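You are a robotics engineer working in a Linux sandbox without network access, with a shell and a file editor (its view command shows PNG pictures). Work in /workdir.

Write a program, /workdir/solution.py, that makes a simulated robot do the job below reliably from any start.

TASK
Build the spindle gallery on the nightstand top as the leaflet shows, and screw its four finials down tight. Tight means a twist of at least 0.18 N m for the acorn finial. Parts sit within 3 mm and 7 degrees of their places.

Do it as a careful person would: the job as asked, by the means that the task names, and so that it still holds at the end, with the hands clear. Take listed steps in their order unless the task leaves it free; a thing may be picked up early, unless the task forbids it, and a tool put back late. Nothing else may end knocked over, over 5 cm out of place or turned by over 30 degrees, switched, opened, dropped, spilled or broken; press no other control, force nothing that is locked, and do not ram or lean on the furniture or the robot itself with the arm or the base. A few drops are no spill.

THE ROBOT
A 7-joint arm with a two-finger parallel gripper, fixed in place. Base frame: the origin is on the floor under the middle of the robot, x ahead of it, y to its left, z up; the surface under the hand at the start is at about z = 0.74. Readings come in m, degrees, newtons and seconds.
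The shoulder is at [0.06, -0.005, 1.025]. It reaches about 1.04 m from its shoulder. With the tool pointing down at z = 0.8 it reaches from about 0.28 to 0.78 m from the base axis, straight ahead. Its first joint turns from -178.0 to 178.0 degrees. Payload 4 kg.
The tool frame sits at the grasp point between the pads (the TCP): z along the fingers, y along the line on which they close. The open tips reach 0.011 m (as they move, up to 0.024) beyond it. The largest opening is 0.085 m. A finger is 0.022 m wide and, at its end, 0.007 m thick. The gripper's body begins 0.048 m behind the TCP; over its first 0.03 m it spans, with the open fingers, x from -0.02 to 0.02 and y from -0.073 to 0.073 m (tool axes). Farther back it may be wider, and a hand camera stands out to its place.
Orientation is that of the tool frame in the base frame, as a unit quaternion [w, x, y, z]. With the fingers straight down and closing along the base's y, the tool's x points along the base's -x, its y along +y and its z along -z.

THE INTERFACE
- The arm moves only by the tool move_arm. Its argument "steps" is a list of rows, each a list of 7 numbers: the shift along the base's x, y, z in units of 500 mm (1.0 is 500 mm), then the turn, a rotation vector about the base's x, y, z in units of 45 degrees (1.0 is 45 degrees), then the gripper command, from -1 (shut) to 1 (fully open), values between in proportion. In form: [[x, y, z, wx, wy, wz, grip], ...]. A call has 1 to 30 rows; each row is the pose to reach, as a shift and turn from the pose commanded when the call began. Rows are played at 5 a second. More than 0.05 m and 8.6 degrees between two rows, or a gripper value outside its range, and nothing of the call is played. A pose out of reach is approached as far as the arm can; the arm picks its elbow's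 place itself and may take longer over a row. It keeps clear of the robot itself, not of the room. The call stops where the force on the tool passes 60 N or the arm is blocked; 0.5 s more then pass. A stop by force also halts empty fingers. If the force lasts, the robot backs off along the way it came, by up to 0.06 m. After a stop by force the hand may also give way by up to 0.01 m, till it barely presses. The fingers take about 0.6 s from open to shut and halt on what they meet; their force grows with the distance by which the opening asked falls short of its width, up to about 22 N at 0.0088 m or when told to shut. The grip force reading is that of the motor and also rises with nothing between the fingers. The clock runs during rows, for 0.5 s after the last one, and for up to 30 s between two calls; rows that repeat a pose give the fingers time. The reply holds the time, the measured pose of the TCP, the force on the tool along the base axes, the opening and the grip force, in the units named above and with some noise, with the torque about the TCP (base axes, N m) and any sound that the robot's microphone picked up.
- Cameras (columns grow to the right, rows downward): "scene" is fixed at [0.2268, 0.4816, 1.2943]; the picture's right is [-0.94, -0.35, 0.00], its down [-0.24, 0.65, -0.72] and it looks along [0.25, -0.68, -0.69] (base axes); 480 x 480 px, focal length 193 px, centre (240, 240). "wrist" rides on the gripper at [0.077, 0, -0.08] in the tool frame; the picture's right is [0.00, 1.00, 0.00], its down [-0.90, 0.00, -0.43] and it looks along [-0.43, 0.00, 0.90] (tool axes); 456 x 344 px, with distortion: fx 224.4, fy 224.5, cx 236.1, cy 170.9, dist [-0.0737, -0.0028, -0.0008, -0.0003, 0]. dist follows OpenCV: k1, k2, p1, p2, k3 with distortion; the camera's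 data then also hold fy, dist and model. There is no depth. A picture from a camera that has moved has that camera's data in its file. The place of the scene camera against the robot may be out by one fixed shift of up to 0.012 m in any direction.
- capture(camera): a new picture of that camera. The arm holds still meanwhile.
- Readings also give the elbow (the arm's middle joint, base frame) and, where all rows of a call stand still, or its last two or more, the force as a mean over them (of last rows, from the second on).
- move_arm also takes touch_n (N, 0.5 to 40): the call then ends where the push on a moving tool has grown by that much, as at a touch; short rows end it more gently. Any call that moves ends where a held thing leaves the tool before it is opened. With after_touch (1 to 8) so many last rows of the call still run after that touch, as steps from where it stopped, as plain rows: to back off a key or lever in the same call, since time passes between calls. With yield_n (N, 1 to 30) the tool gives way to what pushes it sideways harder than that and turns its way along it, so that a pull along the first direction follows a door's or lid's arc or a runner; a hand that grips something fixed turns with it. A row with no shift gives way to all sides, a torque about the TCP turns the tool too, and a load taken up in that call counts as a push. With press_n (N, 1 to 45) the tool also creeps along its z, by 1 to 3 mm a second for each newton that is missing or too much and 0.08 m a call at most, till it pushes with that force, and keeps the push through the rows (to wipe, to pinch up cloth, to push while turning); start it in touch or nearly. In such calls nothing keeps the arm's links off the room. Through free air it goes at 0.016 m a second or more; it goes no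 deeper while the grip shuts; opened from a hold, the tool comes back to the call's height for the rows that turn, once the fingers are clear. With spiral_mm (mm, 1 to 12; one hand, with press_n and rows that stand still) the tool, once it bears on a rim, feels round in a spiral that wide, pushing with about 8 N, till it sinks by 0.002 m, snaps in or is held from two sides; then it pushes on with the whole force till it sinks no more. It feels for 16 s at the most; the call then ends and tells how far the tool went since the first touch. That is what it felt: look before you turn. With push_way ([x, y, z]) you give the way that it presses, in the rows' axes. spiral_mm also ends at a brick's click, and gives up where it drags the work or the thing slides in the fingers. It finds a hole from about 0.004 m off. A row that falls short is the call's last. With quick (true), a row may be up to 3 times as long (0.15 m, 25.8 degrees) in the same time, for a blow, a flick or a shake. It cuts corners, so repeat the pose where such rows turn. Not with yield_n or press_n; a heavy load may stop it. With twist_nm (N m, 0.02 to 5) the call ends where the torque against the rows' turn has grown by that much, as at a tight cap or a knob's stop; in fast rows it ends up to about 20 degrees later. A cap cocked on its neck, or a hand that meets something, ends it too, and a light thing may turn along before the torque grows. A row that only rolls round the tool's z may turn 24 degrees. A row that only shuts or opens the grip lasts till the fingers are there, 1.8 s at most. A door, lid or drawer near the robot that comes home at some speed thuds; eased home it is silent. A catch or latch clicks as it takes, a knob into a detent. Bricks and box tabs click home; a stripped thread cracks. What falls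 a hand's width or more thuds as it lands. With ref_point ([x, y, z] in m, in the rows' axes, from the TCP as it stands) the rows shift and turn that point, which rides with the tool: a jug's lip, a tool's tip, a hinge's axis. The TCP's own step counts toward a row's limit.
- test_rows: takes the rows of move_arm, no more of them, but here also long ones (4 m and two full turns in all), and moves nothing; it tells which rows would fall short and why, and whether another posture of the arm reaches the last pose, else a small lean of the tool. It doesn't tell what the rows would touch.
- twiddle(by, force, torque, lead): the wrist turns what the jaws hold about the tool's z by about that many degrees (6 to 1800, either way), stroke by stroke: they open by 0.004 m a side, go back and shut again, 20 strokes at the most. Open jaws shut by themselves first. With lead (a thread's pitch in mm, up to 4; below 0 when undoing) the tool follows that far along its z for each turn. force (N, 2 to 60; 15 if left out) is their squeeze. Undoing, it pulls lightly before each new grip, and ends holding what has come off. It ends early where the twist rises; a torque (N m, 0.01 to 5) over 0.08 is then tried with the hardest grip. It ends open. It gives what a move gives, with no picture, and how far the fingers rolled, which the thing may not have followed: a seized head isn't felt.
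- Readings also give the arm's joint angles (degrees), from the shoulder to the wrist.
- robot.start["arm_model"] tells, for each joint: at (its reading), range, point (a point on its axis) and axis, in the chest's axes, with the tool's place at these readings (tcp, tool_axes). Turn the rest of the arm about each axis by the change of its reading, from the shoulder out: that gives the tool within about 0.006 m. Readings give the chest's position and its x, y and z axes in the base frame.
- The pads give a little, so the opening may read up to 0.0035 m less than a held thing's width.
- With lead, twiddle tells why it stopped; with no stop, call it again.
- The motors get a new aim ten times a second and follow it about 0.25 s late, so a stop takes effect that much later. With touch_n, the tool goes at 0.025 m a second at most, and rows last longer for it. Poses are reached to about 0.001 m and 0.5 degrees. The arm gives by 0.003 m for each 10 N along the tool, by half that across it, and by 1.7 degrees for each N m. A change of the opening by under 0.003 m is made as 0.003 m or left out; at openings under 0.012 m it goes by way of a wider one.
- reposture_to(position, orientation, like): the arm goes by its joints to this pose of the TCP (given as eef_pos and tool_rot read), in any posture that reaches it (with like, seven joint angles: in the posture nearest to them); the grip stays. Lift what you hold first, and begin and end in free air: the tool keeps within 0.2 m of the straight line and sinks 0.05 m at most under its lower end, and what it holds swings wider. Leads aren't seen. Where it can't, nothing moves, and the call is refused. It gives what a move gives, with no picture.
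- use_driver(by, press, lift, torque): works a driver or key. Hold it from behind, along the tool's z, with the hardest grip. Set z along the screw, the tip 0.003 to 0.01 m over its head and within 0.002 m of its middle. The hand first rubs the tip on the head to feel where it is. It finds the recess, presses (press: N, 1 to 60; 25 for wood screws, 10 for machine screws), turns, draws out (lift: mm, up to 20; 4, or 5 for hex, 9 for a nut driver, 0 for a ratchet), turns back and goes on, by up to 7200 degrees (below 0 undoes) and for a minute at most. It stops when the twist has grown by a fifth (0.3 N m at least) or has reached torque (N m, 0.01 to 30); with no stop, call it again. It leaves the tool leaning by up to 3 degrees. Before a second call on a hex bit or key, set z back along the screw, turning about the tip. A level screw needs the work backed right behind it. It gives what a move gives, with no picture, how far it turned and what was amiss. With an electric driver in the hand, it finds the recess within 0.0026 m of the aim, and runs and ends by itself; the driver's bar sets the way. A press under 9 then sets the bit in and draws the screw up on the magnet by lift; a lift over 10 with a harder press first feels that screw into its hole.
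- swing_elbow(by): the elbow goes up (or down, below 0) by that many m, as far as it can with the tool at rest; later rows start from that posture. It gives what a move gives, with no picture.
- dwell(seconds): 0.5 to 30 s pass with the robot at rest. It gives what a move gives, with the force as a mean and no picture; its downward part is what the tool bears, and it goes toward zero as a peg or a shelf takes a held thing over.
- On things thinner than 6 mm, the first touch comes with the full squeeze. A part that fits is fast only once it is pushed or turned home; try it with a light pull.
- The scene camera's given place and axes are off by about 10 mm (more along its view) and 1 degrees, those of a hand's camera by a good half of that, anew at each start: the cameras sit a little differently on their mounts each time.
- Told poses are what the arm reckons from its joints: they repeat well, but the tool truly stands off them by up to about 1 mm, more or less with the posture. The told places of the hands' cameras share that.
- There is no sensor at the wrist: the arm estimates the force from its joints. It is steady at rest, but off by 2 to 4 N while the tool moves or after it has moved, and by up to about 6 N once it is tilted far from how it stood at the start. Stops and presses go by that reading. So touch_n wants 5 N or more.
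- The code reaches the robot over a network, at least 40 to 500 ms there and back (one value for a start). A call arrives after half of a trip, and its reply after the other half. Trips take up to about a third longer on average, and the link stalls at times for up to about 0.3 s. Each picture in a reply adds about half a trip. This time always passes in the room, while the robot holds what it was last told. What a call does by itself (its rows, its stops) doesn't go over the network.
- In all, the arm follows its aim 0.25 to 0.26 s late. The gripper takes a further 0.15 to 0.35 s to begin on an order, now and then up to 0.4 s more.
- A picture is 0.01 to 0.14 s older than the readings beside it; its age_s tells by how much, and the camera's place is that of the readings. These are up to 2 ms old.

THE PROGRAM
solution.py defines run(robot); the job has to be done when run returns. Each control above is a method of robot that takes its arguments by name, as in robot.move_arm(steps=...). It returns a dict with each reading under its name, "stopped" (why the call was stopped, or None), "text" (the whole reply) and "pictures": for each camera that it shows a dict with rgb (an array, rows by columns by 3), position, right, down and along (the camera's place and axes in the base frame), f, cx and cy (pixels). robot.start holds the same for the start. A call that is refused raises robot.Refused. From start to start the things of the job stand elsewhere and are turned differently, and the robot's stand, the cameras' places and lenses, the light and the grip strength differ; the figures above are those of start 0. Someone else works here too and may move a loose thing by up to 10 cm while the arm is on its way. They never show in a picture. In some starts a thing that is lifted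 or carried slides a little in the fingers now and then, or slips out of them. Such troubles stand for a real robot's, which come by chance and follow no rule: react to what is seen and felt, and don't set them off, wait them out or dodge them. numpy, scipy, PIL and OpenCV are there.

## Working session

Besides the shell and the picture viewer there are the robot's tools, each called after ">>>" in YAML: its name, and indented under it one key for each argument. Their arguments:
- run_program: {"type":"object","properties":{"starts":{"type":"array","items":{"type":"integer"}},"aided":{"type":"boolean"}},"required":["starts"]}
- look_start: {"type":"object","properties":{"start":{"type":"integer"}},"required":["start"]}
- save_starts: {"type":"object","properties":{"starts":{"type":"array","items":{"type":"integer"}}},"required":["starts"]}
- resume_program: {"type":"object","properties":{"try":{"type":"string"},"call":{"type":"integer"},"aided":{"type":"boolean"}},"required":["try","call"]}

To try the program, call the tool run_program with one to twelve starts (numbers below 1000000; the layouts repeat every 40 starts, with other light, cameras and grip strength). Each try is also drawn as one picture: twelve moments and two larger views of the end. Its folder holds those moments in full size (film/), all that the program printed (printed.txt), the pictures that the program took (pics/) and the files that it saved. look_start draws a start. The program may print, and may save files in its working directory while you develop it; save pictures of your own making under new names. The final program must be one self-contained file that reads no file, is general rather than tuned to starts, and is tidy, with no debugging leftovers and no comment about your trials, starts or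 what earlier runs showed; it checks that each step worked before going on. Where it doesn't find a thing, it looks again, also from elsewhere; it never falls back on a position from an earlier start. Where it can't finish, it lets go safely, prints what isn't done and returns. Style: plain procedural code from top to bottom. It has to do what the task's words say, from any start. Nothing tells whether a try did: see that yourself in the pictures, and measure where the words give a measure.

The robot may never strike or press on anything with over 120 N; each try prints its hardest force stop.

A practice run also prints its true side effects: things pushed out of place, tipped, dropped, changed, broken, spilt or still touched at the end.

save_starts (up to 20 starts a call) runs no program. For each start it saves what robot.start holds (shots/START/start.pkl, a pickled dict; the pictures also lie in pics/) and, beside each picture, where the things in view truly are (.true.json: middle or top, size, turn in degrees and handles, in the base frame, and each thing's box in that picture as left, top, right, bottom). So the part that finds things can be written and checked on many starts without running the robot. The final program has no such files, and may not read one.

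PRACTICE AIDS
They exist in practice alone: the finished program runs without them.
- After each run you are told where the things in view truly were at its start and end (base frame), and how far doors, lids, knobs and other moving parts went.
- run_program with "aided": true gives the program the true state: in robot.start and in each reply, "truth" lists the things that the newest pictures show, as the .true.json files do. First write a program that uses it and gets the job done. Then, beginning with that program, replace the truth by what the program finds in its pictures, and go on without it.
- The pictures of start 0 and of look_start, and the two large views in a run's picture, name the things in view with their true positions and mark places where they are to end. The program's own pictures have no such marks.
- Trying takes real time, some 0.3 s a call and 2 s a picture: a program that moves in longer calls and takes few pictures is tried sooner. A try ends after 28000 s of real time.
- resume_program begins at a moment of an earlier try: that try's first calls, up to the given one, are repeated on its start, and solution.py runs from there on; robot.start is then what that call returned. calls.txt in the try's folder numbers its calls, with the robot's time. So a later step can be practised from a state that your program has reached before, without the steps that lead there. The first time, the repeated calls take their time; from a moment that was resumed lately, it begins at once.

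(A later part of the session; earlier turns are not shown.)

```bash
cd /workdir && sed -n 420,860p solution.py
```

```text
def picture(raw, opening):
    u, _, vt = np.linalg.svd(np.c_[raw["right"], raw["down"], raw["along"]])
    pic = SimpleNamespace(raw=raw, rgb=raw["rgb"].astype(np.float32), axes=u @ vt, opening=opening, blind=None)
    pic.tool_rot = pic.axes @ CAMERA_AXES.T
    pic.tool_pos = raw["position"] - pic.tool_rot @ CAMERA_PLACE
    logs = np.log(cv2.GaussianBlur(pic.rgb, (0, 0), 0.8) + 6.0)
    pic.light, pic.tint = logs[..., 1], logs[..., ::2] - logs[..., 1:2]
    return pic


def camera(pic):
    """The camera's true place and axes, with the error of its mount taken out."""
    return pic.raw["position"] + pic.axes @ S.mount[:3], pic.axes @ Rotation.from_rotvec(S.mount[3:]).as_matrix()


def project(pic, points):
    place, axes = camera(pic)
    d = (np.asarray(points) - place) @ axes
    depth = np.maximum(d[..., 2], 1e-3)
    x, y = np.clip(d[..., 0] / depth, -1.5, 1.5), np.clip(d[..., 1] / depth, -1.5, 1.5)
    k1, k2, p1, p2, k3 = pic.raw["dist"]
    r = np.minimum(x * x + y * y, 2.6)
    gain = 1 + r * (k1 + r * (k2 + r * k3))
    x, y = x * gain + 2 * p1 * x * y + p2 * (r + 2 * x * x), y * gain + p1 * (r + 2 * y * y) + 2 * p2 * x * y
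    return np.stack([pic.raw["cx"] + pic.raw["f"] * x, pic.raw["cy"] + pic.raw["fy"] * y], axis=-1)


def unproject(pic, pixels, z):
    """Where the rays through these pixels meet the level z."""
    lens = np.array([[pic.raw["f"], 0, pic.raw["cx"]], [0, pic.raw["fy"], pic.raw["cy"]], [0, 0, 1.0]])
    xy = cv2.undistortPoints(np.array(pixels, float).reshape(-1, 1, 2), lens, np.array(pic.raw["dist"], float))[:, 0]
    place, axes = camera(pic)
    rays = np.c_[xy, np.ones(len(xy))] @ axes.T
    return place + rays * ((z - place[2]) / np.minimum(rays[:, 2:], -1e-3))


def sample(image, pixels, outside=0.0):
    pixels = pixels.astype(np.float32)
    return cv2.remap(image, pixels[..., 0], pixels[..., 1], cv2.INTER_LINEAR,
                     borderMode=cv2.BORDER_CONSTANT, borderValue=(outside,) * 3)


def outline(pic, points, spacing=3.0):
    """Points along the silhouette of a convex body, and their level outward normals."""
    place, _ = camera(pic)
    shadow = (points[:, :2] - place[:2]) / np.maximum(place[2] - points[:, 2:], 0.005)
    order = cv2.convexHull(shadow.astype(np.float32), returnPoints=False).ravel()
    corners, ahead = points[order], points[np.roll(order, -1)]
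    sides = shadow[np.roll(order, -1)] - shadow[order]
    lengths = np.linalg.norm(sides, axis=1) + 1e-9
    ends = np.cumsum(lengths)
    marks = np.linspace(0, ends[-1], int(np.clip(ends[-1] * pic.raw["f"] / spacing, 16, 400)), endpoint=False)
    side = np.searchsorted(ends, marks, side="right")
    share = (1 - (ends[side] - marks) / lengths[side])[:, None]
    normals = np.c_[sides[:, 1], -sides[:, 0], np.zeros(len(sides))] / lengths[:, None]
    return corners[side] * (1 - share) + ahead[side] * share, normals[side]


def covered(pic, bodies):
    """The pixels that these convex bodies fill."""
    mask = np.zeros(pic.rgb.shape[:2], np.uint8)
    for points in bodies:
        cv2.fillPoly(mask, [np.round(project(pic, outline(pic, points)[0])).astype(np.int32)], 1)
    return mask.astype(np.float32)


def blind(pic):
    """The pixels that the gripper hides."""
    if pic.blind is None:
        mask = np.zeros(pic.rgb.shape[:2], np.uint8)
        for low, high in hand_boxes(pic.opening):
            corners = np.array(list(product((low[0], high[0]), (low[1], high[1]), (max(low[2], -0.09), high[2]))))
            pixels = project(pic, pic.tool_pos + corners @ pic.tool_rot.T)
            cv2.fillConvexPoly(mask, cv2.convexHull(np.round(pixels).astype(np.int32)), 1)
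        pic.blind = cv2.dilate(mask, np.ones((7, 7), np.uint8)).astype(np.float32)
    return pic.blind


def known(but=None):
    """All things whose places are known."""
    return [part for part in [S.top, S.rack, S.leaflet, *S.loose, *map(goal_of, S.built)] if part and part is not but]


def hidden(pic, but=None):
    """The pixels filled by the gripper, by what it holds and by all things but one."""
    things = [part for part in known(but) if part.kind != "leaflet"]
    things += [carried(S.held, pic.tool_pos, pic.tool_rot)] if S.held and but is not S.held else []
    return np.maximum(blind(pic), covered(pic, [cloud(part) for part in things]))


def tints(pic, pixels):
    """How much redder and how much bluer than the bench the picture is at these pixels."""
    tint = sample(pic.tint, pixels) - S.bench_tint
    return tint[..., 0], tint[..., 1]


def crossings(pic, points, normals, span):
    """Pixels across an outline at each of its points, half a pixel apart; and a pixel's size there."""
    pixel = 0.0005 / np.linalg.norm(project(pic, points + 0.0005 * normals) - project(pic, points), axis=1).clip(1e-3)
    steps = np.arange(-2 * span - 7, 2 * span + 8)
    return project(pic, points[:, None] + normals[:, None] * (pixel[:, None] * steps / 2)[..., None]), pixel


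def window(values, first, last):
    """For each place along the crossings, the mean of the samples from first to last beside it."""
    return np.mean([values[:, 7 + i:values.shape[1] - 7 + i] for i in range(first, last + 1)], axis=0)


def wood_edges(pic, pixels, clear):
    """The sample at which wood gives way to the bench on each crossing, and whether it does."""
    red, blue = tints(pic, pixels)
    inner, outer = window(red, -6, -1), window(red, 1, 6)
    plain = (window(red, 4, 7) < 0.4 * inner + 0.01) & (window(red, 4, 7) < 0.1) & (window(blue, 4, 7) < 0.1)
    nearness = 1 - 0.3 * np.abs(np.linspace(-1, 1, inner.shape[1]))
    score = np.where(plain & clear & (inner - outer > 0.08), inner - outer, 0.0) * nearness
    best = score.argmax(axis=1)
    colours = sample(pic.rgb, pixels)[np.arange(len(best))[:, None], best[:, None] + np.arange(15)]
    wood, bench = colours[:, :3].mean(axis=1), colours[:, -3:].mean(axis=1)
    contrast = wood - bench
    share = ((colours[:, 2:-2] - bench[:, None]) * contrast[:, None]).sum(axis=2) / ((contrast ** 2).sum(axis=1)[:, None] + 1.0)
    return best + share.clip(-0.1, 1.1).sum(axis=1) - 5.5, score.max(axis=1) > 0


def face_edges(pic, pixels, clear):
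    """The sample at which a bright wooden face first falls off on each crossing, and whether it does."""
    light = sample(pic.rgb, pixels)[..., 0]
    inner = window(light, -7, -4)
    fall = (window(light, -3, -1) - window(light, 1, 3)) / (inner + 6.0)
    peak = (fall >= np.roll(fall, 1, axis=1)) & (fall >= np.roll(fall, -1, axis=1)) & (fall > 0.09)
    valid = peak & clear & (window(tints(pic, pixels)[0], -7, -4) > 0.12) & (inner > 0.75 * np.median(inner[:, 0]))
    valid[:, [0, -1]] = False
    best = valid.argmax(axis=1).clip(1, None)
    before, crest, after = fall[np.arange(len(best))[:, None], best[:, None] + np.arange(-1, 2)].T
    return best + ((after - before) / (2 * (2 * crest - before - after) + 1e-6)).clip(-1, 1), valid.any(axis=1)


def fit(part, pics, span=8):
    """Shifts and turns a thing until its outline lies on the edges in the pictures: for a board, that of its face.

    Returns the share of the visible outline that matches, and how uncertain the place is.
    """
    board = part.kind in ("top", "rack")
    masks = [hidden(pic, part) for pic in pics]
    for reach in (span, max(span // 2, 2), 2, 2):
        rows, values, weights, visible = [], [], [], 0
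        for pic, mask in zip(pics, masks):
            points, normals = outline(pic, cloud(part)[1::2] if board else cloud(part))
            pixels, pixel = crossings(pic, points, normals, reach)
            clear = window(sample(mask, pixels, 1.0), -7, 7) == 0
            place, found = wood_edges(pic, pixels, clear)
            if board:
                side_shows = ((camera(pic)[0] - points) * normals).sum(axis=1) > 0.004
                rim, seen = face_edges(pic, pixels, clear)
                place, found = np.where(side_shows, rim, place), np.where(side_shows, 0.4 * seen, found)
            arm = np.cross(points - part.pos, normals)[:, 2] * (part.kind in BOXES)
            rows.append(np.c_[normals[:, :2], arm])
            values.append((place / 2 - reach) * pixel)
            weights.append(found / pixel)
            visible += clear[:, 2 * reach].sum()
        rows, values, weights = np.vstack(rows), np.concatenate(values), np.concatenate(weights)
        if np.count_nonzero(weights) < 8:
            return 0.0, 1.0
        change = np.zeros(3)
        for slack in np.geomspace(reach, max(reach / 4, 0.5), 6):
            miss = (values - rows @ change) * weights
            trust = weights ** 2 / (1 + (miss / slack) ** 2) ** 2
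            normal = rows.T @ (rows * trust[:, None]) + np.diag([1e4, 1e4, 1e2])
            change = np.linalg.solve(normal, rows.T @ (values * trust))
        move(part, change, math.degrees(change[2]))
    quality = np.count_nonzero((weights > 0) & (np.abs(miss) < 1.2)) / max(visible, 1)
    return min(quality, 1.0), math.sqrt(np.trace(np.linalg.inv(normal)[:2, :2]))


def dot(pic, point, size, search=0.004, axes=np.eye(3)):
    """The middle of the dark hole with this radius near a point, in the plane through it, or None."""
    cell = size / 8
    half = int((search + 2 * size) / cell)
    x, y = np.meshgrid(np.arange(-half, half + 1) * cell, np.arange(-half, half + 1) * cell)
    places = point + x[..., None] * axes[:, 0] + y[..., None] * axes[:, 1]
    pixels = project(pic, places)
    light = np.log(sample(pic.rgb, pixels, 1.0)[..., 0] + 6.0)
    inside = np.hypot(*np.mgrid[-16:17, -16:17])
    disc, ring = (inside <= 7).astype(np.float32), ((inside >= 10) & (inside <= 12.5)).astype(np.float32)
    response = cv2.filter2D(light, -1, ring / ring.sum() - disc / disc.sum())
    response[np.hypot(x, y) > search] = 0
    row, col = np.unravel_index(response.argmax(), response.shape)
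    if response[row, col] < 0.2:
        return None
    centre = places[row, col]
    spokes = np.array([unit(a) for a in range(0, 360, 15)]) @ axes.T
    steps = np.linspace(0.3, 1.6, 27) * size
    for _ in range(3):
        pixels = project(pic, centre + spokes[:, None] * steps[:, None])
        if not (pixels > 1).all() or not (pixels < np.array(pic.rgb.shape[1::-1]) - 2).all():
            return None
        red = sample(pic.rgb, pixels)[..., 0]
        face, dark = red[:, -4:].mean(axis=1, keepdims=True), red[:, :8].mean(axis=1, keepdims=True)
        good = (face > 1.25 * dark + 2)[:, 0] & (face > 0.7 * np.median(face))[:, 0]
        if good.sum() < 17:
            return None
        rim = steps[0] + ((face - red) / np.maximum(face - dark, 1)).clip(0, 1).sum(axis=1) * (steps[1] - steps[0])
        design = np.c_[spokes @ axes[:, :2], np.ones(len(spokes))]
        trust = good * 1.0
        for _ in range(3):
            shift = np.linalg.lstsq(design * trust[:, None], rim * trust, rcond=None)[0]
            trust = good / (1 + ((rim - design @ shift) / (0.08 * size)) ** 2)
        centre = centre + axes[:, :2] @ shift[:2]
    return centre if abs(shift[2] / size - 1) < 0.3 and trust.mean() > 0.5 else None


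def dark_spots(pic, z):
    """All small dark spots on a bright ground, as places at the level z."""
    red = cv2.GaussianBlur(pic.rgb[..., 0], (0, 0), 0.7)
    around = cv2.morphologyEx(red, cv2.MORPH_CLOSE, cv2.getStructuringElement(cv2.MORPH_ELLIPSE, (17, 17)))
    count, _, stats, centres = cv2.connectedComponentsWithStats(((red < 0.82 * around) & (around > 60)).astype(np.uint8))
    keep = [i for i in range(1, count) if 3 <= stats[i, 4] <= 220 and max(stats[i, 2:4]) < 2 * min(stats[i, 2:4]) + 2]
    return unproject(pic, centres[keep], z) if keep else np.zeros((0, 3))


def spot_top(pic):
    """The nightstand top, from the pattern of its empty holes, or None. Places and turns are complex numbers here."""
    spots, holes = dark_spots(pic, S.bench + TOP_FACE) @ [1, 1j, 0], np.array(HOLES) @ [1, 1j]
    best, most = None, 6.5
    for first, last in (pair for pair in combinations(holes, 2) if abs(pair[1] - pair[0]) > 0.17):
        turns = (spots - spots[:, None]) / (last - first)
        for i, j in np.argwhere(np.abs(np.abs(turns) - 1) < 0.09):
            origin = spots[i] - turns[i, j] * first
            misses = np.abs(origin + turns[i, j] * holes[:, None] - spots).min(axis=1)
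            score = (1 - (misses / 0.012).clip(0, 1) ** 2).sum()
            if score > most:
                best, most = thing("top", (origin.real, origin.imag), np.angle(turns[i, j], deg=True)), score
    return best


def sight_holes(pic, top):
    """Pairs of hole number and pixel for the top's holes in a picture, given its rough place."""
    expected = at(top, HOLES, TOP_FACE)
    spots = dark_spots(pic, expected[0, 2])
    shifts = (spots[:, None] - expected).reshape(-1, 3)
    shifts = shifts[flat(shifts) < 0.03]
    if not len(shifts):
        return []
    votes = (flat(shifts[:, None] - shifts) < 0.007).sum(axis=1)
    shift = np.median(shifts[flat(shifts - shifts[votes.argmax()]) < 0.007], axis=0)
    found = [(i, dot(pic, place + shift, 0.004, 0.008)) for i, place in enumerate(expected)]
    return [(i, project(pic, place)) for i, place in found if place is not None] if votes.max() >= 4 else []


def adjust_mount(sightings, top):
    """Solves for the camera mount's error, the top's place and the bench's height. Returns the error in pixels.

    The arm's own error shifts a picture as a whole, more so in a leaning posture, so such a shift counts for little.
    """
    def misses(x):
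        S.mount, top.pos, top.rot = x[:6], x[6:9], spun(math.degrees(x[9]))
        holes = at(top, HOLES, TOP_FACE)
        errors = [x[:3] * 30, x[3:6] * 20, [(x[8] - 0.74) * 1000]]
        for pic, seen in sightings:
            miss = project(pic, holes[[i for i, _ in seen]]) - [pixel for _, pixel in seen]
            errors.append((miss - (0.7 if pic.tool_rot[2, 2] < -0.99 else 0.9) * miss.mean(axis=0)).ravel())
        return np.concatenate(errors)

    start = np.r_[S.mount, top.pos, math.radians(yaw_of(top))]
    errors = misses(least_squares(misses, start, loss="soft_l1", f_scale=0.4, x_scale=0.01).x)
    S.bench = top.pos[2]
    return np.median(np.abs(errors))


def learn_bench_tint(pics, top):
    ring = [(x, y) for x in np.linspace(-0.18, 0.18, 25) for y in np.linspace(-0.12, 0.12, 17) if abs(x) > 0.17 or abs(y) > 0.11]
    found = []
    for pic in pics:
        pixels = project(pic, at(top, ring))[None]
        found.append(sample(pic.tint, pixels)[sample(blind(pic), pixels, 1.0) == 0])
    found = np.concatenate(found)
    S.bench_tint = np.median(found[found[:, 0] < np.percentile(found[:, 0], 70)], axis=0)


# ---------------------------------------------------------------- the map of the bench

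CELL = 0.0025


def grid():
    """Cells of the bench round the top: rows follow y and columns follow x."""
    steps = np.arange(-300, 301) * CELL
    x, y = np.meshgrid(S.map_middle[0] + steps, S.map_middle[1] + steps)
    return np.dstack([x, y, np.full_like(x, S.bench)])


def cells_of(points):
    return (np.asarray(points)[..., :2] - S.map_middle[:2]) / CELL + 300


def footprint(part, margin=0.0):
    mask = np.zeros((601, 601), np.uint8)
    cv2.fillConvexPoly(mask, cv2.convexHull(np.round(cells_of(cloud(part)) * 16).astype(np.int32)), 1, shift=4)
    return (cv2.distanceTransform(1 - mask, cv2.DIST_L2, 3) - cv2.distanceTransform(mask, cv2.DIST_L2, 3)) * CELL < margin


def carve(pics, height):
    """For each cell at a height: whether all views show wood there, whether they show the bench, or paper."""
    places = grid() + height * UP
    views, wood, bench, paper = np.zeros((4, 601, 601))
    for pic in pics:
        pixels = project(pic, places)
        seen = sample(blind(pic), pixels, 1.0) == 0
        red, blue = tints(pic, pixels)
        views += seen
        wood += seen & (red - 0.7 * np.maximum(blue, 0) > 0.13)
        bench += seen & (np.abs(red) < 0.08) & (blue < 0.06)
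        paper += seen & (blue > 0.11) & (red > 0.04)
    enough = views >= 2
    return enough & (wood > 0.85 * views), enough & (bench > 0.7 * views), enough & (paper > 0.85 * views)


def matches(values, bands, allowed, yaws, apart=0.02):
    """The scores, places and yaws at which a pattern fits a map, best first. A band is a weight, a half length and y limits."""
    half = int(max(band[1] for band in bands) / CELL * 1.5) + 2
    y, x = np.mgrid[-half:half + 1, -half:half + 1] * CELL
    best, best_yaw = np.full((601, 601), -1.0, np.float32), np.zeros((601, 601))
    for yaw in yaws:
        along, across = x * unit(yaw)[0] + y * unit(yaw)[1], y * unit(yaw)[0] - x * unit(yaw)[1]
        kernel, taken = np.zeros(x.shape, np.float32), np.zeros(x.shape, bool)
        for weight, length, low, high in bands:
            band = (np.abs(along) <= length) & (across >= low) & (across <= high) & ~taken
            kernel, taken = kernel + np.float32(weight / band.sum()) * band, taken | band
        score = cv2.filter2D(values.astype(np.float32), -1, kernel)
        better = allowed & (score > best)
        best[better], best_yaw[better] = score[better], yaw
    while True:
        row, col = np.unravel_index(best.argmax(), best.shape)
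        yield best[row, col], S.map_middle[:2] + (np.array([col, row]) - 300) * CELL, best_yaw[row, col]
        cv2.circle(best, (int(col), int(row)), int(apart / CELL), -1.0, -1)


def oblong(length, width, margin=0.01):
    """The pattern of a filled oblong with nothing round it."""
    return [(1.0, length / 2, -width / 2, width / 2), (-0.6, length / 2 + margin, -width / 2 - margin, width / 2 + margin)]


def find_box(kind, wood, allowed, yaws):
    score, xy, yaw = next(matches(wood, oblong(*BOXES[kind][:2]), allowed, yaws))
    return thing(kind, xy, yaw) if score > 0.55 else None


def find_leaflet(paper, bench):
    length, depth, _ = BOXES["leaflet"]
    bands = [(0.5, length / 2, 0.0, 0.025), (-0.5, length / 2 + 0.02, -0.015, 0.015)]
    allowed = (flat(grid() - S.top.pos) < 0.55) & S.surface
    score, xy, yaw = next(matches(paper * 1.0 - bench, bands, allowed, azimuth(S.top.pos) - 90 + np.arange(-70, 71, 2)))
    return thing("leaflet", xy + depth / 2 * unit(yaw + 90)[:2], yaw) if score > 0.5 else None


def bench_surface(bench):
    """The cells of the bench: the hull of the plain patches that reach up to the top."""
    plain = cv2.morphologyEx(bench.astype(np.uint8), cv2.MORPH_OPEN, np.ones((5, 5), np.uint8))
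    _, labels = cv2.connectedComponents(plain | footprint(S.top, 0.02))
    joined = np.argwhere((labels == labels[tuple(cells_of(S.top.pos).astype(int)[::-1])]) & (plain > 0))
    return cv2.fillConvexPoly(np.zeros_like(plain), cv2.convexHull(joined[:, ::-1].astype(np.int32)), 1) > 0


def racked(hole):
    part = thing("spindle", at(S.rack, hole), yaw_of(S.rack), TOP_FACE - TENON)
    part.hole = hole
    return part


def find_rack(wood, pics):
    """Finds the rack, which is full at first. One that was moved keeps the spindles that were left in it."""
    rack = find_box("rack", wood, S.surface, (yaw_of(S.rack) if S.rack else 45) + np.arange(-45, 45, 3))
    if rack:
        holes = [part.hole for part in S.loose if part.hole] if S.rack else RACK_HOLES
        S.rack, S.loose = rack, [part for part in S.loose if not part.hole]
        fit(S.rack, pics, 4)
        S.loose += [racked(hole) for hole in holes]


def map_bench(pics):
    """Finds the top, the rack, the leaflet and the bench's extent in the pictures of a survey."""
    wood, (_, bench, paper) = carve(pics, 0.008)[0], carve(pics, 0.0)
    if fit(S.top, pics, 4)[0] < 0.6:
        S.top = find_box("top", wood, flat(grid() - S.top.pos) < 0.16, yaw_of(S.top) + np.arange(-60, 61, 2)) or S.top
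        if fit(S.top, pics, 4)[0] < 0.5:
            raise Trouble("the nightstand top is not to be seen")
    S.surface = bench_surface(bench)
    S.leaflet = find_leaflet(paper, bench) or S.leaflet
    if S.rack is None or fit(S.rack, pics, 4)[0] < 0.5:
        find_rack(wood & S.surface & ~footprint(S.top, 0.004), pics)


# ---------------------------------------------------------------- the loose parts

def over(board, points, margin=0.0):
    return (np.abs((points - board.pos) @ board.rot)[..., :2] < np.array(BOXES[board.kind][:2]) / 2 + margin).all(axis=-1)


def beside(board, points):
    """How far the nearest of these points lies from a board's outline, seen from above; below zero within it."""
    half = np.r_[np.array(BOXES[board.kind][:2]) / 2, 1.0]
    return gap((points - board.pos) @ board.rot, np.array([(-half, half)]))


def ground(points):
    """How high over the bench a thing comes to rest at these places, where a board or a rail may bear it."""
    rails = [part for part in known() if "rail" in part.kind and part.rot[2, 2] > 0.999]
    heights = [(cloud(rail)[:, 2].max() - S.bench) * over(rail, points, 0.005) for rail in rails]
    return np.max([TOP_FACE * (over(S.top, points) | over(S.rack, points)), *heights], axis=0)


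def likeness(pic, kind):
    """How much each pixel looks like a part of this kind rather than the bench or a board; NaN where a known thing shows.

    A spindle is yellower than the boards, and the other parts are darker; the blue channel cancels shadows.
    """
    def pin(foot, size, height):
        return foot + np.array([size * unit(a) + z * UP for z in (0, height) for a in range(0, 360, 30)])

    red, blue = np.moveaxis(pic.tint - S.bench_tint.astype(np.float32), 2, 0)
    image = np.clip((red - 0.7 * np.maximum(blue, 0) - 0.04) / 0.14, 0, 1)
    bodies = [pin(hole, 0.004, 0.0) for hole in [*at(S.top, HOLES, TOP_FACE), *at(S.rack, RACK_HOLES, TOP_FACE)]]
    bodies += [pin(foot, 0.003, ROD_TIP - TOP_FACE) for foot in at(S.top, RODS, TOP_FACE)]
    bodies += [cloud(part) for part in known() if part.kind in COUNTS]
    bodies += [cloud(carried(S.held, pic.tool_pos, pic.tool_rot))] if S.held else []
    unknown = np.maximum(blind(pic), cv2.dilate(covered(pic, bodies), np.ones((3, 3)))) > 0
    for board, balance in ((S.top, 0.55), (S.rack, 0.9)):
        shade = -(red + balance * blue) / 0.06 if kind == "spindle" else (2.5 * blue - pic.light) / 0.5
        face = cv2.erode(covered(pic, [cloud(board)[1::2]]), np.ones((5, 5))) > 0
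        unknown |= ~face & (cv2.dilate(covered(pic, [cloud(board)]), np.ones((5, 5))) > 0)
        if face.any():
            blur = WIDTHS[kind] * pic.raw["f"] / max(np.linalg.norm(camera(pic)[0] - board.pos), 0.12)
            bare = (face & ~unknown) + np.float32(1e-6)
            around = cv2.GaussianBlur(shade * bare, (0, 0), blur) / cv2.GaussianBlur(bare, (0, 0), blur)
            image[face] = np.clip(shade - around + 0.25, -0.5, 1.0)[face]
    return np.where(unknown, np.float32(np.nan), image)


def match(part, views, span):
    """Shifts and turns a part to where likeness within its outline most exceeds that around it. Returns by how much."""
```

```bash
cd /workdir && sed -n 860,1300p solution.py
```

```text
    """Shifts and turns a part to where likeness within its outline most exceeds that around it. Returns by how much."""
    turns = range(-2, 3) if part.kind in BOXES or lies(part) else (0,)
    arm = flat(cloud(part) - middle(part)).max()
    ends = max(arm / WIDTHS[part.kind] - 0.7, 0.0)
    steps = np.array([(x, y, turn) for x in range(-2, 3) for y in range(-2, 3) for turn in turns])
    for size in (span / 2, span / 4, span / 10):
        shifts, angles = size * steps * [1, 1, 0], size * steps[:, 2] / (arm + 0.005)
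        sums, counts = np.zeros((2, len(steps), 2))
        for pic, image in views:
            rim, normals = outline(pic, cloud(part))
            points = np.vstack([rim + offset * normals for offset in (-0.004, -0.0015, 0.0015, 0.004)])
            pixels = project(pic, points + shifts[:, None] + angles[:, None, None] * np.cross(UP, points - middle(part)))
            values = sample(image, pixels, np.nan).reshape(len(steps), 2, -1)
            weights = np.tile(1 + ends * (normals @ unit(yaw_of(part))) ** 2, 2)
            sums += np.nan_to_num(values - 0.3) @ weights
            counts += np.isfinite(values) @ weights + 0.1 * weights.sum() * (sample(blind(pic), pixels[:1], 1.0) == 0).mean()
        means = sums / (counts + 10)
        best = (means[:, 0] - means[:, 1]).argmax()
        move(part, shifts[best], math.degrees(angles[best]))
    return means[best, 0] - means[best, 1]


def best_posture(kind, xy, yaw, views):
    """The score and the posture, standing, lying, leaning or on the spindles' tips, that best suit the pictures at a place."""
    height = ground(np.r_[xy[:2], 0.0])
    turns = {"spindle": (0,), "post": (0, 60, 120), "finial": range(0, 360, 45)}.get(kind, ())
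    views = sorted(views, key=lambda view: flat(project(view[0], np.r_[xy[:2], S.bench]) - (228, 120)))[:8]
    parts = [thing(kind, xy, yaw, height)] + [lying(kind, xy, yaw + turn, height) for turn in turns]
    if kind in BOXES and kind in S.dropped:
        parts.append(tipped(kind, xy, yaw, height))
        if over(S.top, parts[0].pos, 0.08):
            parts += [leaning(part, 0.016 * rise) for part in parts for rise in range(-6, 7) if rise]
            parts += [tipped(kind, xy, yaw, POST_TOP + TENON, angle) for angle in (0, 90)]
    return max(((match(part, views, 0.008) - 0.03 * part.stray, part) for part in parts), key=lambda pair: pair[0])


def mosaic(views, height):
    """The mean likeness over each cell of the map, so high above its ground."""
    places = grid() + (ground(grid()) + height)[..., None] * UP
    values = np.array([sample(image, project(pic, places), np.nan) for pic, image in views])
    return np.nansum(values, axis=0) / (np.isfinite(values).sum(axis=0) + 1)


def map_clutter(pics):
    """Notes what else looks like wood while all parts are accounted for."""
    clutter = mosaic([(pic, likeness(pic, "spindle")) for pic in pics], 0.0065) > 0.3
    for part in known():
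        clutter &= ~footprint(part, 0.02)
    S.clutter = cv2.dilate(clutter.astype(np.uint8), np.ones((9, 9)))


def suspects(kind, pics):
    """Where a missing part may be, on the bench or on a board, each with a score. Clutter and earlier misses count against it."""
    views = [(pic, likeness(pic, kind)) for pic in pics]
    length, width = BOXES[kind][0] if kind in BOXES else PROFILES[kind][-1][0], WIDTHS[kind]
    allowed = S.surface & (radius(grid()) < 0.95) & ~footprint(S.leaflet)
    shapes = [(length, width / 2)] + [(width, 0.03)] * (kind in ("post", "spindle"))
    for size, height in shapes + [(length, 0.045)] * (kind in BOXES and kind in S.dropped):
        mean = mosaic(views, height) * (1 - 0.4 * S.clutter)
        peaks = matches(mean, oblong(size, 0.8 * width), allowed, np.arange(0, 180, 0.6 / size), 0.025)
        for fill, xy, yaw in islice(peaks, 5 + 3 * missing(kind)):
            if fill > 0.1:
                score, part = best_posture(kind, xy, yaw, views)
                misses = sum(flat(middle(part) - miss) < 0.02 for miss in S.misses)
                yield score - 0.1 * misses - 0.17 * sample(S.clutter, cells_of(xy)[None, None]).item(), part


def missing(kind):
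    return COUNTS[kind] - sum(part.kind == kind for part in [*S.loose, *S.built, S.held] if part)


def orderly(part, pics):
    """Whether a part stands upright on the bench with a clear outline. If so, its place is corrected."""
    pos, rot = part.pos, part.rot
    if upright(part) and part.kind != "spindle" and pos[2] < S.bench + 0.005 and fit(part, pics, 4)[0] > 0.5:
        return True
    part.pos, part.rot = pos, rot
    return False


def take_stock(pics, least):
    """Keeps the loose parts that are still in their places, and looks for the others."""
    S.loose = [part for part in S.loose if part.hole or not part.stray and orderly(part, pics)]
    for kinds in (["long rail"], ["short rail"], ["post", "finial"], ["spindle"]):
        found = [pair for kind in kinds if missing(kind) for pair in suspects(kind, pics)]
        for score, part in sorted(found, key=lambda pair: -pair[0]):
            core = footprint(part, -0.005)
            level = (other for other in S.loose if cloud(other)[:, 2].max() > cloud(part)[:, 2].min() + 0.002)
            if score > least and missing(part.kind) and not any((core & footprint(other)).any() for other in level):
                S.loose.append(part)
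                part.stray = score < 0.5 or part.kind in S.dropped or not orderly(part, pics)


# ---------------------------------------------------------------- choosing grips

TURNS = sorted(range(-150, 181, 30), key=abs)


def standing_grips(part, steepest):
    """The ways to hold a part from above, best first: the part in the tool frame, and the roll with which the hand takes it.

    An overturned rail is held by its uppermost part, so that it can be tipped.
    """
    kind, rail = part.kind, part.kind in BOXES
    part = leaning(part, 0.0) if rail else part
    heights = cloud(part)[:, 2]
    origin = relative(part, np.r_[middle(part)[:2], heights.min()], spun(yaw_of(part)))
    least = 0.0025 if upright(part) else np.ptp(heights) - 0.0085
    alongs = {"long rail": (0.06, 0.072, 0.085, 0.1), "short rail": (0.0, 0.015, 0.03, 0.045)}.get(kind, (0.0,))
    pitches = [pitch for pitch in (0, 8, -8, 15, -15, 25, -25, 35, 45, 55) if abs(pitch) <= steepest]
    for pitch, roll, along, yaw in product(pitches, (0, 6, -6, 12, -12) if rail else (0,), alongs, (0, 180) if rail else (0,)):
        rot = orientation(yaw, pitch)
        p = along * unit(yaw) + GRIP_HEIGHTS[kind] * UP - 0.01 * rot[:, 2]
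        tips = p[2] + 0.024 * rot[2, 2] - 0.011 * abs(rot[2, 0]) - 0.026 * abs(math.sin(math.radians(roll))) * upright(part)
        yield relative(origin, p + max(least - tips, 0.0) * UP, rot), roll


def lying_grips(kind):
    """The ways to hold a lying part: by its sides, where a leaning hand can also stand it up, or else by its ends.

    Near an end the hand may lean only so far that the fingertips still reach under the part's axis.
    """
    origin = lying(kind, np.zeros(2), 0.0, -S.bench)
    spacing, count = {"finial": (0.0, 0), "post": (0.01, 2), "spindle": (0.007, 4)}[kind]
    alongs = sorted(spacing * np.arange(count, -count - 1, -1), key=abs)
    by_sides = product((0, -40, 55, -30, 20, -20, 35, -10), alongs, (0, 180))
    by_ends = product((90, 85, 95), (0, 15, -15, 30, -30, 40), (0, 0.007, -0.007), (1, -1))
    if kind == "finial":
        by_ends = product((25, 155, 90, 70, 110, 45, 135), (0, 15, 30, -20, 50, -45), (0,), (1, -1))
    choices = [(yaw, pitch, along * unit(0)) for pitch, along, yaw in by_sides
               if (abs(along) - 0.011) * abs(math.tan(math.radians(pitch))) < WIDTHS[kind] / 2]
    choices += [(sign * yaw, pitch, side * unit(90)) for yaw, pitch, side, sign in by_ends]
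    for yaw, pitch, tip in choices:
        rot = orientation(yaw, pitch)
        reach = finger_reach(girth(relative(origin, tip, rot)))
        yield relative(origin, tip + (0.001 + 0.011 * abs(rot[2, 0])) * UP - reach * rot[:, 2], rot), 0


def tool_for(held, goal, spin=0.0, roll=0.0):
    """The tool's pose that brings what it holds onto a goal, spun about the plumb line."""
    rot = spun(spin) @ goal.rot @ held.rot.T
    p = middle(goal) - rot @ middle(held)
    rolled = Rotation.from_rotvec(roll * goal.rot[:, 0], degrees=True).as_matrix() @ rot
    return p + 0.018 * (rot[:, 2] - rolled[:, 2]), rolled


def on_edge(rot):
    """Whether the hand is rolled so far that one finger is under what it holds."""
    return bool(abs(rot[2, 1]) > 0.5)


def best_way(held, goal, rise, points, roll=0.0, facing=None):
    """How the hand best comes down to a goal from so high above, with its camera toward facing if it can; or None."""
    spins = (0, 180) if goal.kind in BOXES or lies(goal) else range(0, 360, 10)
    if goal.kind == "short rail" or goal.kind == "long rail" and goal.stray or goal.kind == "finial" and lies(goal):
        spins = (0,)
    floor = cloud(goal)[:, 2].min() if goal.stray else S.bench
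    points = points[(flat(points - goal.pos) < 0.3) & (points[:, 2] > floor + 0.001)]
    ways = []
    for spin in spins:
        p, rot = tool_for(held, goal, spin, roll)
        if goal.stray and sum(np.linalg.norm(p - block) < 0.006 for block in S.blocks) > 1:
            continue
        tips = p[2] + finger_reach(girth(held)) * rot[2, 2] - 0.011 * abs(rot[2, 0]) + 0.0025 * (held is S.held)
        if tips > floor and reachable(p, rot) and reachable(p + rise * UP, rot) and lowest(p, rot) > floor + 0.01:
            turn = polar(p, rot)[3] if facing is None else wrap(heading(rot[:, 0]) - facing)
            near = points[flat(points - p) < 0.14 + 0.3 * flat(rot[:, 2])]
            path = [p] + [p + 0.02 * UP] * bool(rot[2, 2] > -0.99) + [p - 0.02 * unit(heading(rot[:, 2]))] * on_edge(rot)
            for slack in (0.007, 0.0045, 0.0025):
                width = girth(held) + 2 * slack
                free = min(room(point, rot, width, near) for point in path)
                worth = min(free, slack + 0.001) - 0.003 * (turn / 180) ** 2
                ways.append(SimpleNamespace(worth=worth, free=free, spin=spin, roll=roll, width=width))
                if free > slack:
                    break
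    return max(ways, key=lambda way: way.worth, default=None)


def obstacles(but=None):
    return np.vstack([skin(part) for part in known(but)])


def may_lean(part):
    """Whether a lying part is so close to something that one end may rest on it."""
    points = obstacles(part)
    points = (points[points[:, 2] > cloud(part)[:, 2].min() + 0.004] - middle(part)) @ part.rot
    return ((np.abs(points[:, 1]) < 0.01) & (np.abs(points[:, 2]) < MIDDLES[part.kind] + 0.008)).any()


def choose_grip(part, goal, steepest=70):
    """A grip that suits both where a part is and its goal, with the way to take it; or None."""
    points = obstacles(part)
    best, most = None, S.margin
    for held, roll in lying_grips(part.kind) if lies(part) else standing_grips(part, steepest):
        pick = tool_for(held, goal)[1][2, 2] < -0.3 and best_way(held, part, 0.04, points, roll)
        put = pick and pick.free > most and best_way(held, goal, ENTRIES[part.kind] + 0.012, points)
        if put and min(pick.free, put.free) > most:
            best, most = (held, pick), min(pick.free, put.free) + 0.001
            if most > 0.0045:
                break
    return best


def free_places(part, posture, turns=(0,), spacing=8):
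    """Clear places for a part, on the bench and within easy reach: the roomy ones first, and of those the nearest."""
    clear = S.surface.copy()
    for other in known(part):
        clear &= ~footprint(other, 0.03 if other.kind == "leaflet" else 0.0)
    space = cv2.distanceTransform(np.pad(clear[1:-1, 1:-1], 1).astype(np.uint8), cv2.DIST_L2, 3) * CELL
    for least, most in ((0.04, 1.0), (0.02, 0.04)):
        cells = grid()[::spacing, ::spacing][space[::spacing, ::spacing] > least + 0.015]
        cells = cells[(radius(cells) > 0.33) & (radius(cells) < 0.64) & (flat(cells - part.pos) > 0.04 * (not part.stray))]
        for xy, turn in product(cells[np.argsort(flat(cells - part.pos))], turns):
            place = posture(part.kind, xy, yaw_of(part) + turn)
            cols, rows = np.clip(cells_of(skin(place)).astype(int), 0, 600).T
            if least < space[rows, cols].min() <= most:
                yield place


def side_views(rail):
    """The poses from which the wrist camera sees a rail's side."""
    points = obstacles(rail)
    views = ((0.23, -12, -4.5), (0.2, 40, 25.5), (0.28, -6, -4.5), (0.26, 30, 28), (0.26, -22, -4.5), (0.29, 42, 25.5))
    for skew, (distance, pitch, above), side in product((0, 20, -20, 35, -35), views, (90, -90)):
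        p, rot = view_pose(rail.pos, distance, yaw_of(rail) + side + skew, pitch, above)
        if reachable(p, rot) and room(p, rot, FULL_OPEN, points) > 0.02:
            yield p, rot


def free_holes():
    return [racked(hole) for hole in RACK_HOLES if all(other.hole != hole for other in S.loose)]


def stands(part, goal):
    """Places where a part can stand upright, and from which it can be taken to its goal."""
    if part.kind == "spindle":
        places = free_holes()
    else:
        places = free_places(part, thing, (0, 30, -30, 60, -60, 90) if part.kind in BOXES else (0,), 20 if lies(part) else 8)
    places = (place for place in places if part.kind != "short rail" or any(side_views(place)))
    return (place for place in islice(places, 30) if choose_grip(place, goal, STEEPEST[part.kind]))


# ---------------------------------------------------------------- finding everything

def find_top():
    """Finds the nightstand top, and measures the camera's mount on its holes."""
    for out, turn in product((0.5, 0.42, 0.58), (20, 58, 38, 5, 75, -20, 100, -50)):
        S.mount = np.zeros(6)
        travel(*pose_of([out, turn, S.bench + 0.33, 0, 30, 0]))
        wide = look()
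        top, sightings = spot_top(wide), []
        for yaw, pitch in ((0, 25), (-75, 0), (-150, 0), (0, 0), (75, 0), (150, 0), (40, 15)) if top else ():
            p, rot = view_pose(at(top, (0, 0), TOP_FACE), 0.26 if pitch else 0.24, azimuth(top.pos) + yaw, pitch, 10)
            if reachable(p, rot):
                travel(p, rot, max(p[2], S.bench + 0.185))
                pic = look()
                seen = sight_holes(pic, top)
                if seen:
                    sightings.append((pic, seen))
                    adjust_mount(sightings, top)
        if len(sightings) >= 4:
            seen = sight_holes(wide, top)
            error = adjust_mount(sightings + [(wide, seen)] * bool(seen), top)
        if len(sightings) >= 4 and error < 0.3:
            learn_bench_tint([pic for pic, _ in sightings], top)
            S.top, S.home, S.map_middle = top, top.pos, top.pos
            return
    raise Trouble("the nightstand top was not found")


def close_views(target):
    """Pictures of a place from up to three sides."""
    pics, points = [], obstacles()
    for distance, (yaw, pitch) in product((0.2, 0.26), ((-80, -5), (80, -5), (0, 45), (0, 5), (-35, 30), (35, 30))):
        p, rot = view_pose(target, distance, azimuth(target) + yaw, pitch, 8)
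        if len(pics) < 3 and reachable(p, rot) and room(p, rot, FULL_OPEN, points) > 0.02:
            S.width = FULL_OPEN
            travel(p, rot)
            pics.append(look())
    return pics


def survey():
    """Looks the bench over; where parts are missing, again from other places and from closer."""
    S.width = S.width if S.held else FULL_OPEN
    for least, shift, outer, inner in ((0.45, 0, 0.52, 0.36), (0.33, 12, 0.58, 0.41), (0.22, -12, 0.46, 0.32)):
        side = azimuth(S.top.pos) + shift
        keys = [[outer, side + turn, S.bench + 0.33, 0, 32, 0] for turn in range(50, -76, -25)]
        keys += [[inner, side + turn, S.bench + 0.31, 0, 12, 0] for turn in range(-70, 36, 35)]
        pics = []
        for key in keys:
            travel(*pose_of(key), key[2])
            pics.append(look())
        map_bench(pics)
        if S.rack and S.leaflet:
            if shift and not S.held:
                pics += close_views(S.top.pos) + close_views(S.rack.pos)
            take_stock(pics, least)
            if not any(missing(kind) for kind in COUNTS):
                if not S.clutter.any():
                    map_clutter(pics)
                return
    if not (S.rack and S.leaflet):
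        raise Trouble("the rack or the leaflet was not found")


def inspect(stray):
    """Looks at a stray part from close by. Returns it as it shows there."""
    S.loose = [other for other in S.loose if other is not stray]
    pics = close_views(middle(stray))
    score, part = best_posture(stray.kind, middle(stray), yaw_of(stray), [(pic, likeness(pic, stray.kind)) for pic in pics])
    if score < 0.3:
        S.misses.append(middle(stray))
        raise Trouble(f"a {part.kind} is not where it seemed to be")
    S.loose.append(part)
    part.stray = not orderly(part, pics) or part.kind in BOXES and part.kind in S.dropped
    return part


def sight(part, pics, span=10, most=0.001, least=0.6):
    """Corrects a thing's place from pictures if it shows well there. Returns whether it did."""
    pos, rot, pic = part.pos, part.rot, pics[-1]
    quality, doubt = fit(part, pics, span)
    if part.kind in ("top", "rack") and quality >= least:
        holes = at(part, HOLES if part is S.top else RACK_HOLES, TOP_FACE)
        holes = holes[(sample(hidden(pic, part), project(pic, holes[None]), 1.0)[0] == 0) & (flat(holes - pic.tool_pos) < 0.11)]
        shifts = [found - hole for hole in holes for found in [dot(pic, hole, 0.004)] if found is not None]
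        if shifts:
            part.pos, doubt = part.pos + np.median(shifts, axis=0), 0.0
    if quality < least or doubt > most:
        part.pos, part.rot = pos, rot
        return False
    return True


def find_notch(rail):
    """Looks at a short rail from beside it, and sets its x toward its notched end. Returns whether the notch showed."""
    evidence, S.width = 0.0, FULL_OPEN
    for p, rot in islice(side_views(rail), 8):
        travel(p, rot)
        pic = look()
        if sight(rail, [pic], 6, 0.002):
            side = 0.011 * np.sign((camera(pic)[0] - rail.pos) @ rail.rot[:, 1])
            spots = [[at(rail, (end * x, side), z) for x in (0.067, 0.072, 0.077) for z in (0.002, 0.004)] for end in (1, -1)]
            pixels = project(pic, np.array(spots))
            red = tints(pic, pixels)[0].mean(axis=1)
            if not sample(hidden(pic, rail), pixels, 1.0).any():
                evidence += red[1] - red[0]
        if abs(evidence) > 0.12:
            break
    move(rail, (0.0, 0.0), 180 * (evidence < 0))
    return abs(evidence) > 0.08


# ---------------------------------------------------------------- handling

def hover(p, rot, low, high):
    """The highest pose within reach between these heights over p."""
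    return next((p + up * UP for up in np.arange(high, low, -0.005) if reachable(p + up * UP, rot)), p + low * UP), rot


def sink(z, step=0.001, **options):
    """Moves straight up or down to a height. Returns whether it got there."""
    return glide(np.r_[S.aim[:2], z], step=step, **options)


def too_high(goal):
    """Presses on a placed part with the fingertips. Returns how far it stands above its seat; below zero if it is not there."""
    S.width = 0.012 if goal.kind == "post" else 0.0
    excesses = []
    for x in {"long rail": (-0.1, 0.1), "short rail": (-0.04, 0.04)}.get(goal.kind, (0.0,)):
        point = at(goal, (x, 0.0), cloud(goal)[:, 2].max() - goal.pos[2])
        for pitch in range(0, 41, 5):
            rot = orientation(azimuth(point), pitch)
            p = point - rot @ [-0.008 * (pitch > 0), 0.0, finger_reach(S.width) - 0.0012]
            if reachable(p + 0.04 * UP, rot):
                break
        travel(p + 0.04 * UP, rot, p[2] + 0.04)
        sink(p[2] + 0.008, 0.004, touch_n=8) and sink(p[2] - 0.008, touch_n=10 if goal.kind in BOXES else 6)
        excesses.append(S.pos[2] - p[2])
        sink(S.aim[2] + 0.02, 0.01)
    return max(excesses, key=abs)


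def straighten(spindle):
    """Closes the fingers loosely round a spindle from two sides, which rights it if it leans in its hole."""
    points = obstacles()
    points = points[flat(points - spindle.pos) > 0.01]
    for turn in (45, 135):
        yaws = sorted(yaw_of(spindle) + turn + np.array([0, 180]), key=lambda yaw: abs(wrap(yaw - azimuth(spindle.pos))))
        for width, height, pitch, yaw in product((0.064, 0.052, 0.04, 0.03), (0.03, 0.04, 0.05), (0, 10, 20, 30, -15, 40), yaws):
            rot = orientation(yaw, pitch)
            p, above = spindle.pos + np.outer((height, 0.1), UP) - 0.017 * rot[:, 2]
            if reachable(p, rot) and reachable(above, rot) and min(room(p, rot, w, points) for w in (width, 0.017)) > 0.002:
                S.width = width
                travel(above, rot, above[2] if flat(S.pos - p) < 0.06 else None)
                if glide(p, rot, 0.004, touch_n=6):
                    set_opening(0.017)
                S.width = max(S.width, 0.028)
                sink(above[2], 0.008)
                break


def in_its_hole(spindle):
    """Rights a spindle, and feels whether it then stands in its hole."""
    straighten(spindle)
    return abs(too_high(spindle)) < 0.003


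def approach(part, held, way):
    S.width = way.width
    travel(*hover(*tool_for(held, part, way.spin, way.roll), 0.04, 0.075))


def clasp(part, held, way):
    """Comes down over a part and grips it. For a lying part, the fingertips first feel for the ground."""
    p, rot = tool_for(held, part, way.spin, way.roll)
    S.taken = part
    settle(p + 0.035 * UP, rot)
    if not glide(p + 0.003 * lies(part) * UP, rot, 0.004, touch_n=7) and S.pos[2] > p[2] + 0.003:
        S.blocks.append(p)
        sink(S.aim[2] + 0.04, 0.01)
        raise Trouble(f"something is in the way at a {part.kind}")
    if lies(part):
        rise = 0.001 - (finger_reach(girth(held)) - finger_reach(way.width)) * rot[2, 2]
        sink(p[2] - rise - 0.005, touch_n=6)
        p[2] = np.clip(S.pos[2] + rise, p[2] - 0.002, p[2] + 0.003)
    settle(p, rot)
    set_opening(0.0)
    S.loose = [other for other in S.loose if other is not part]
    if abs(S.reply["opening"] - girth(held) + 0.0005) > 0.003:
        let_go(way.width)
        S.misses.append(middle(part))
        raise Trouble(f"the grip missed a {part.kind}")
    S.held, held.stray = held, part.stray
    held.pos = held.pos + (p - S.pos) @ S.rot * [1, 0, 1]


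def draw_out(part):
    """Draws a gripped part along its length until no rail of the gallery is over it."""
```

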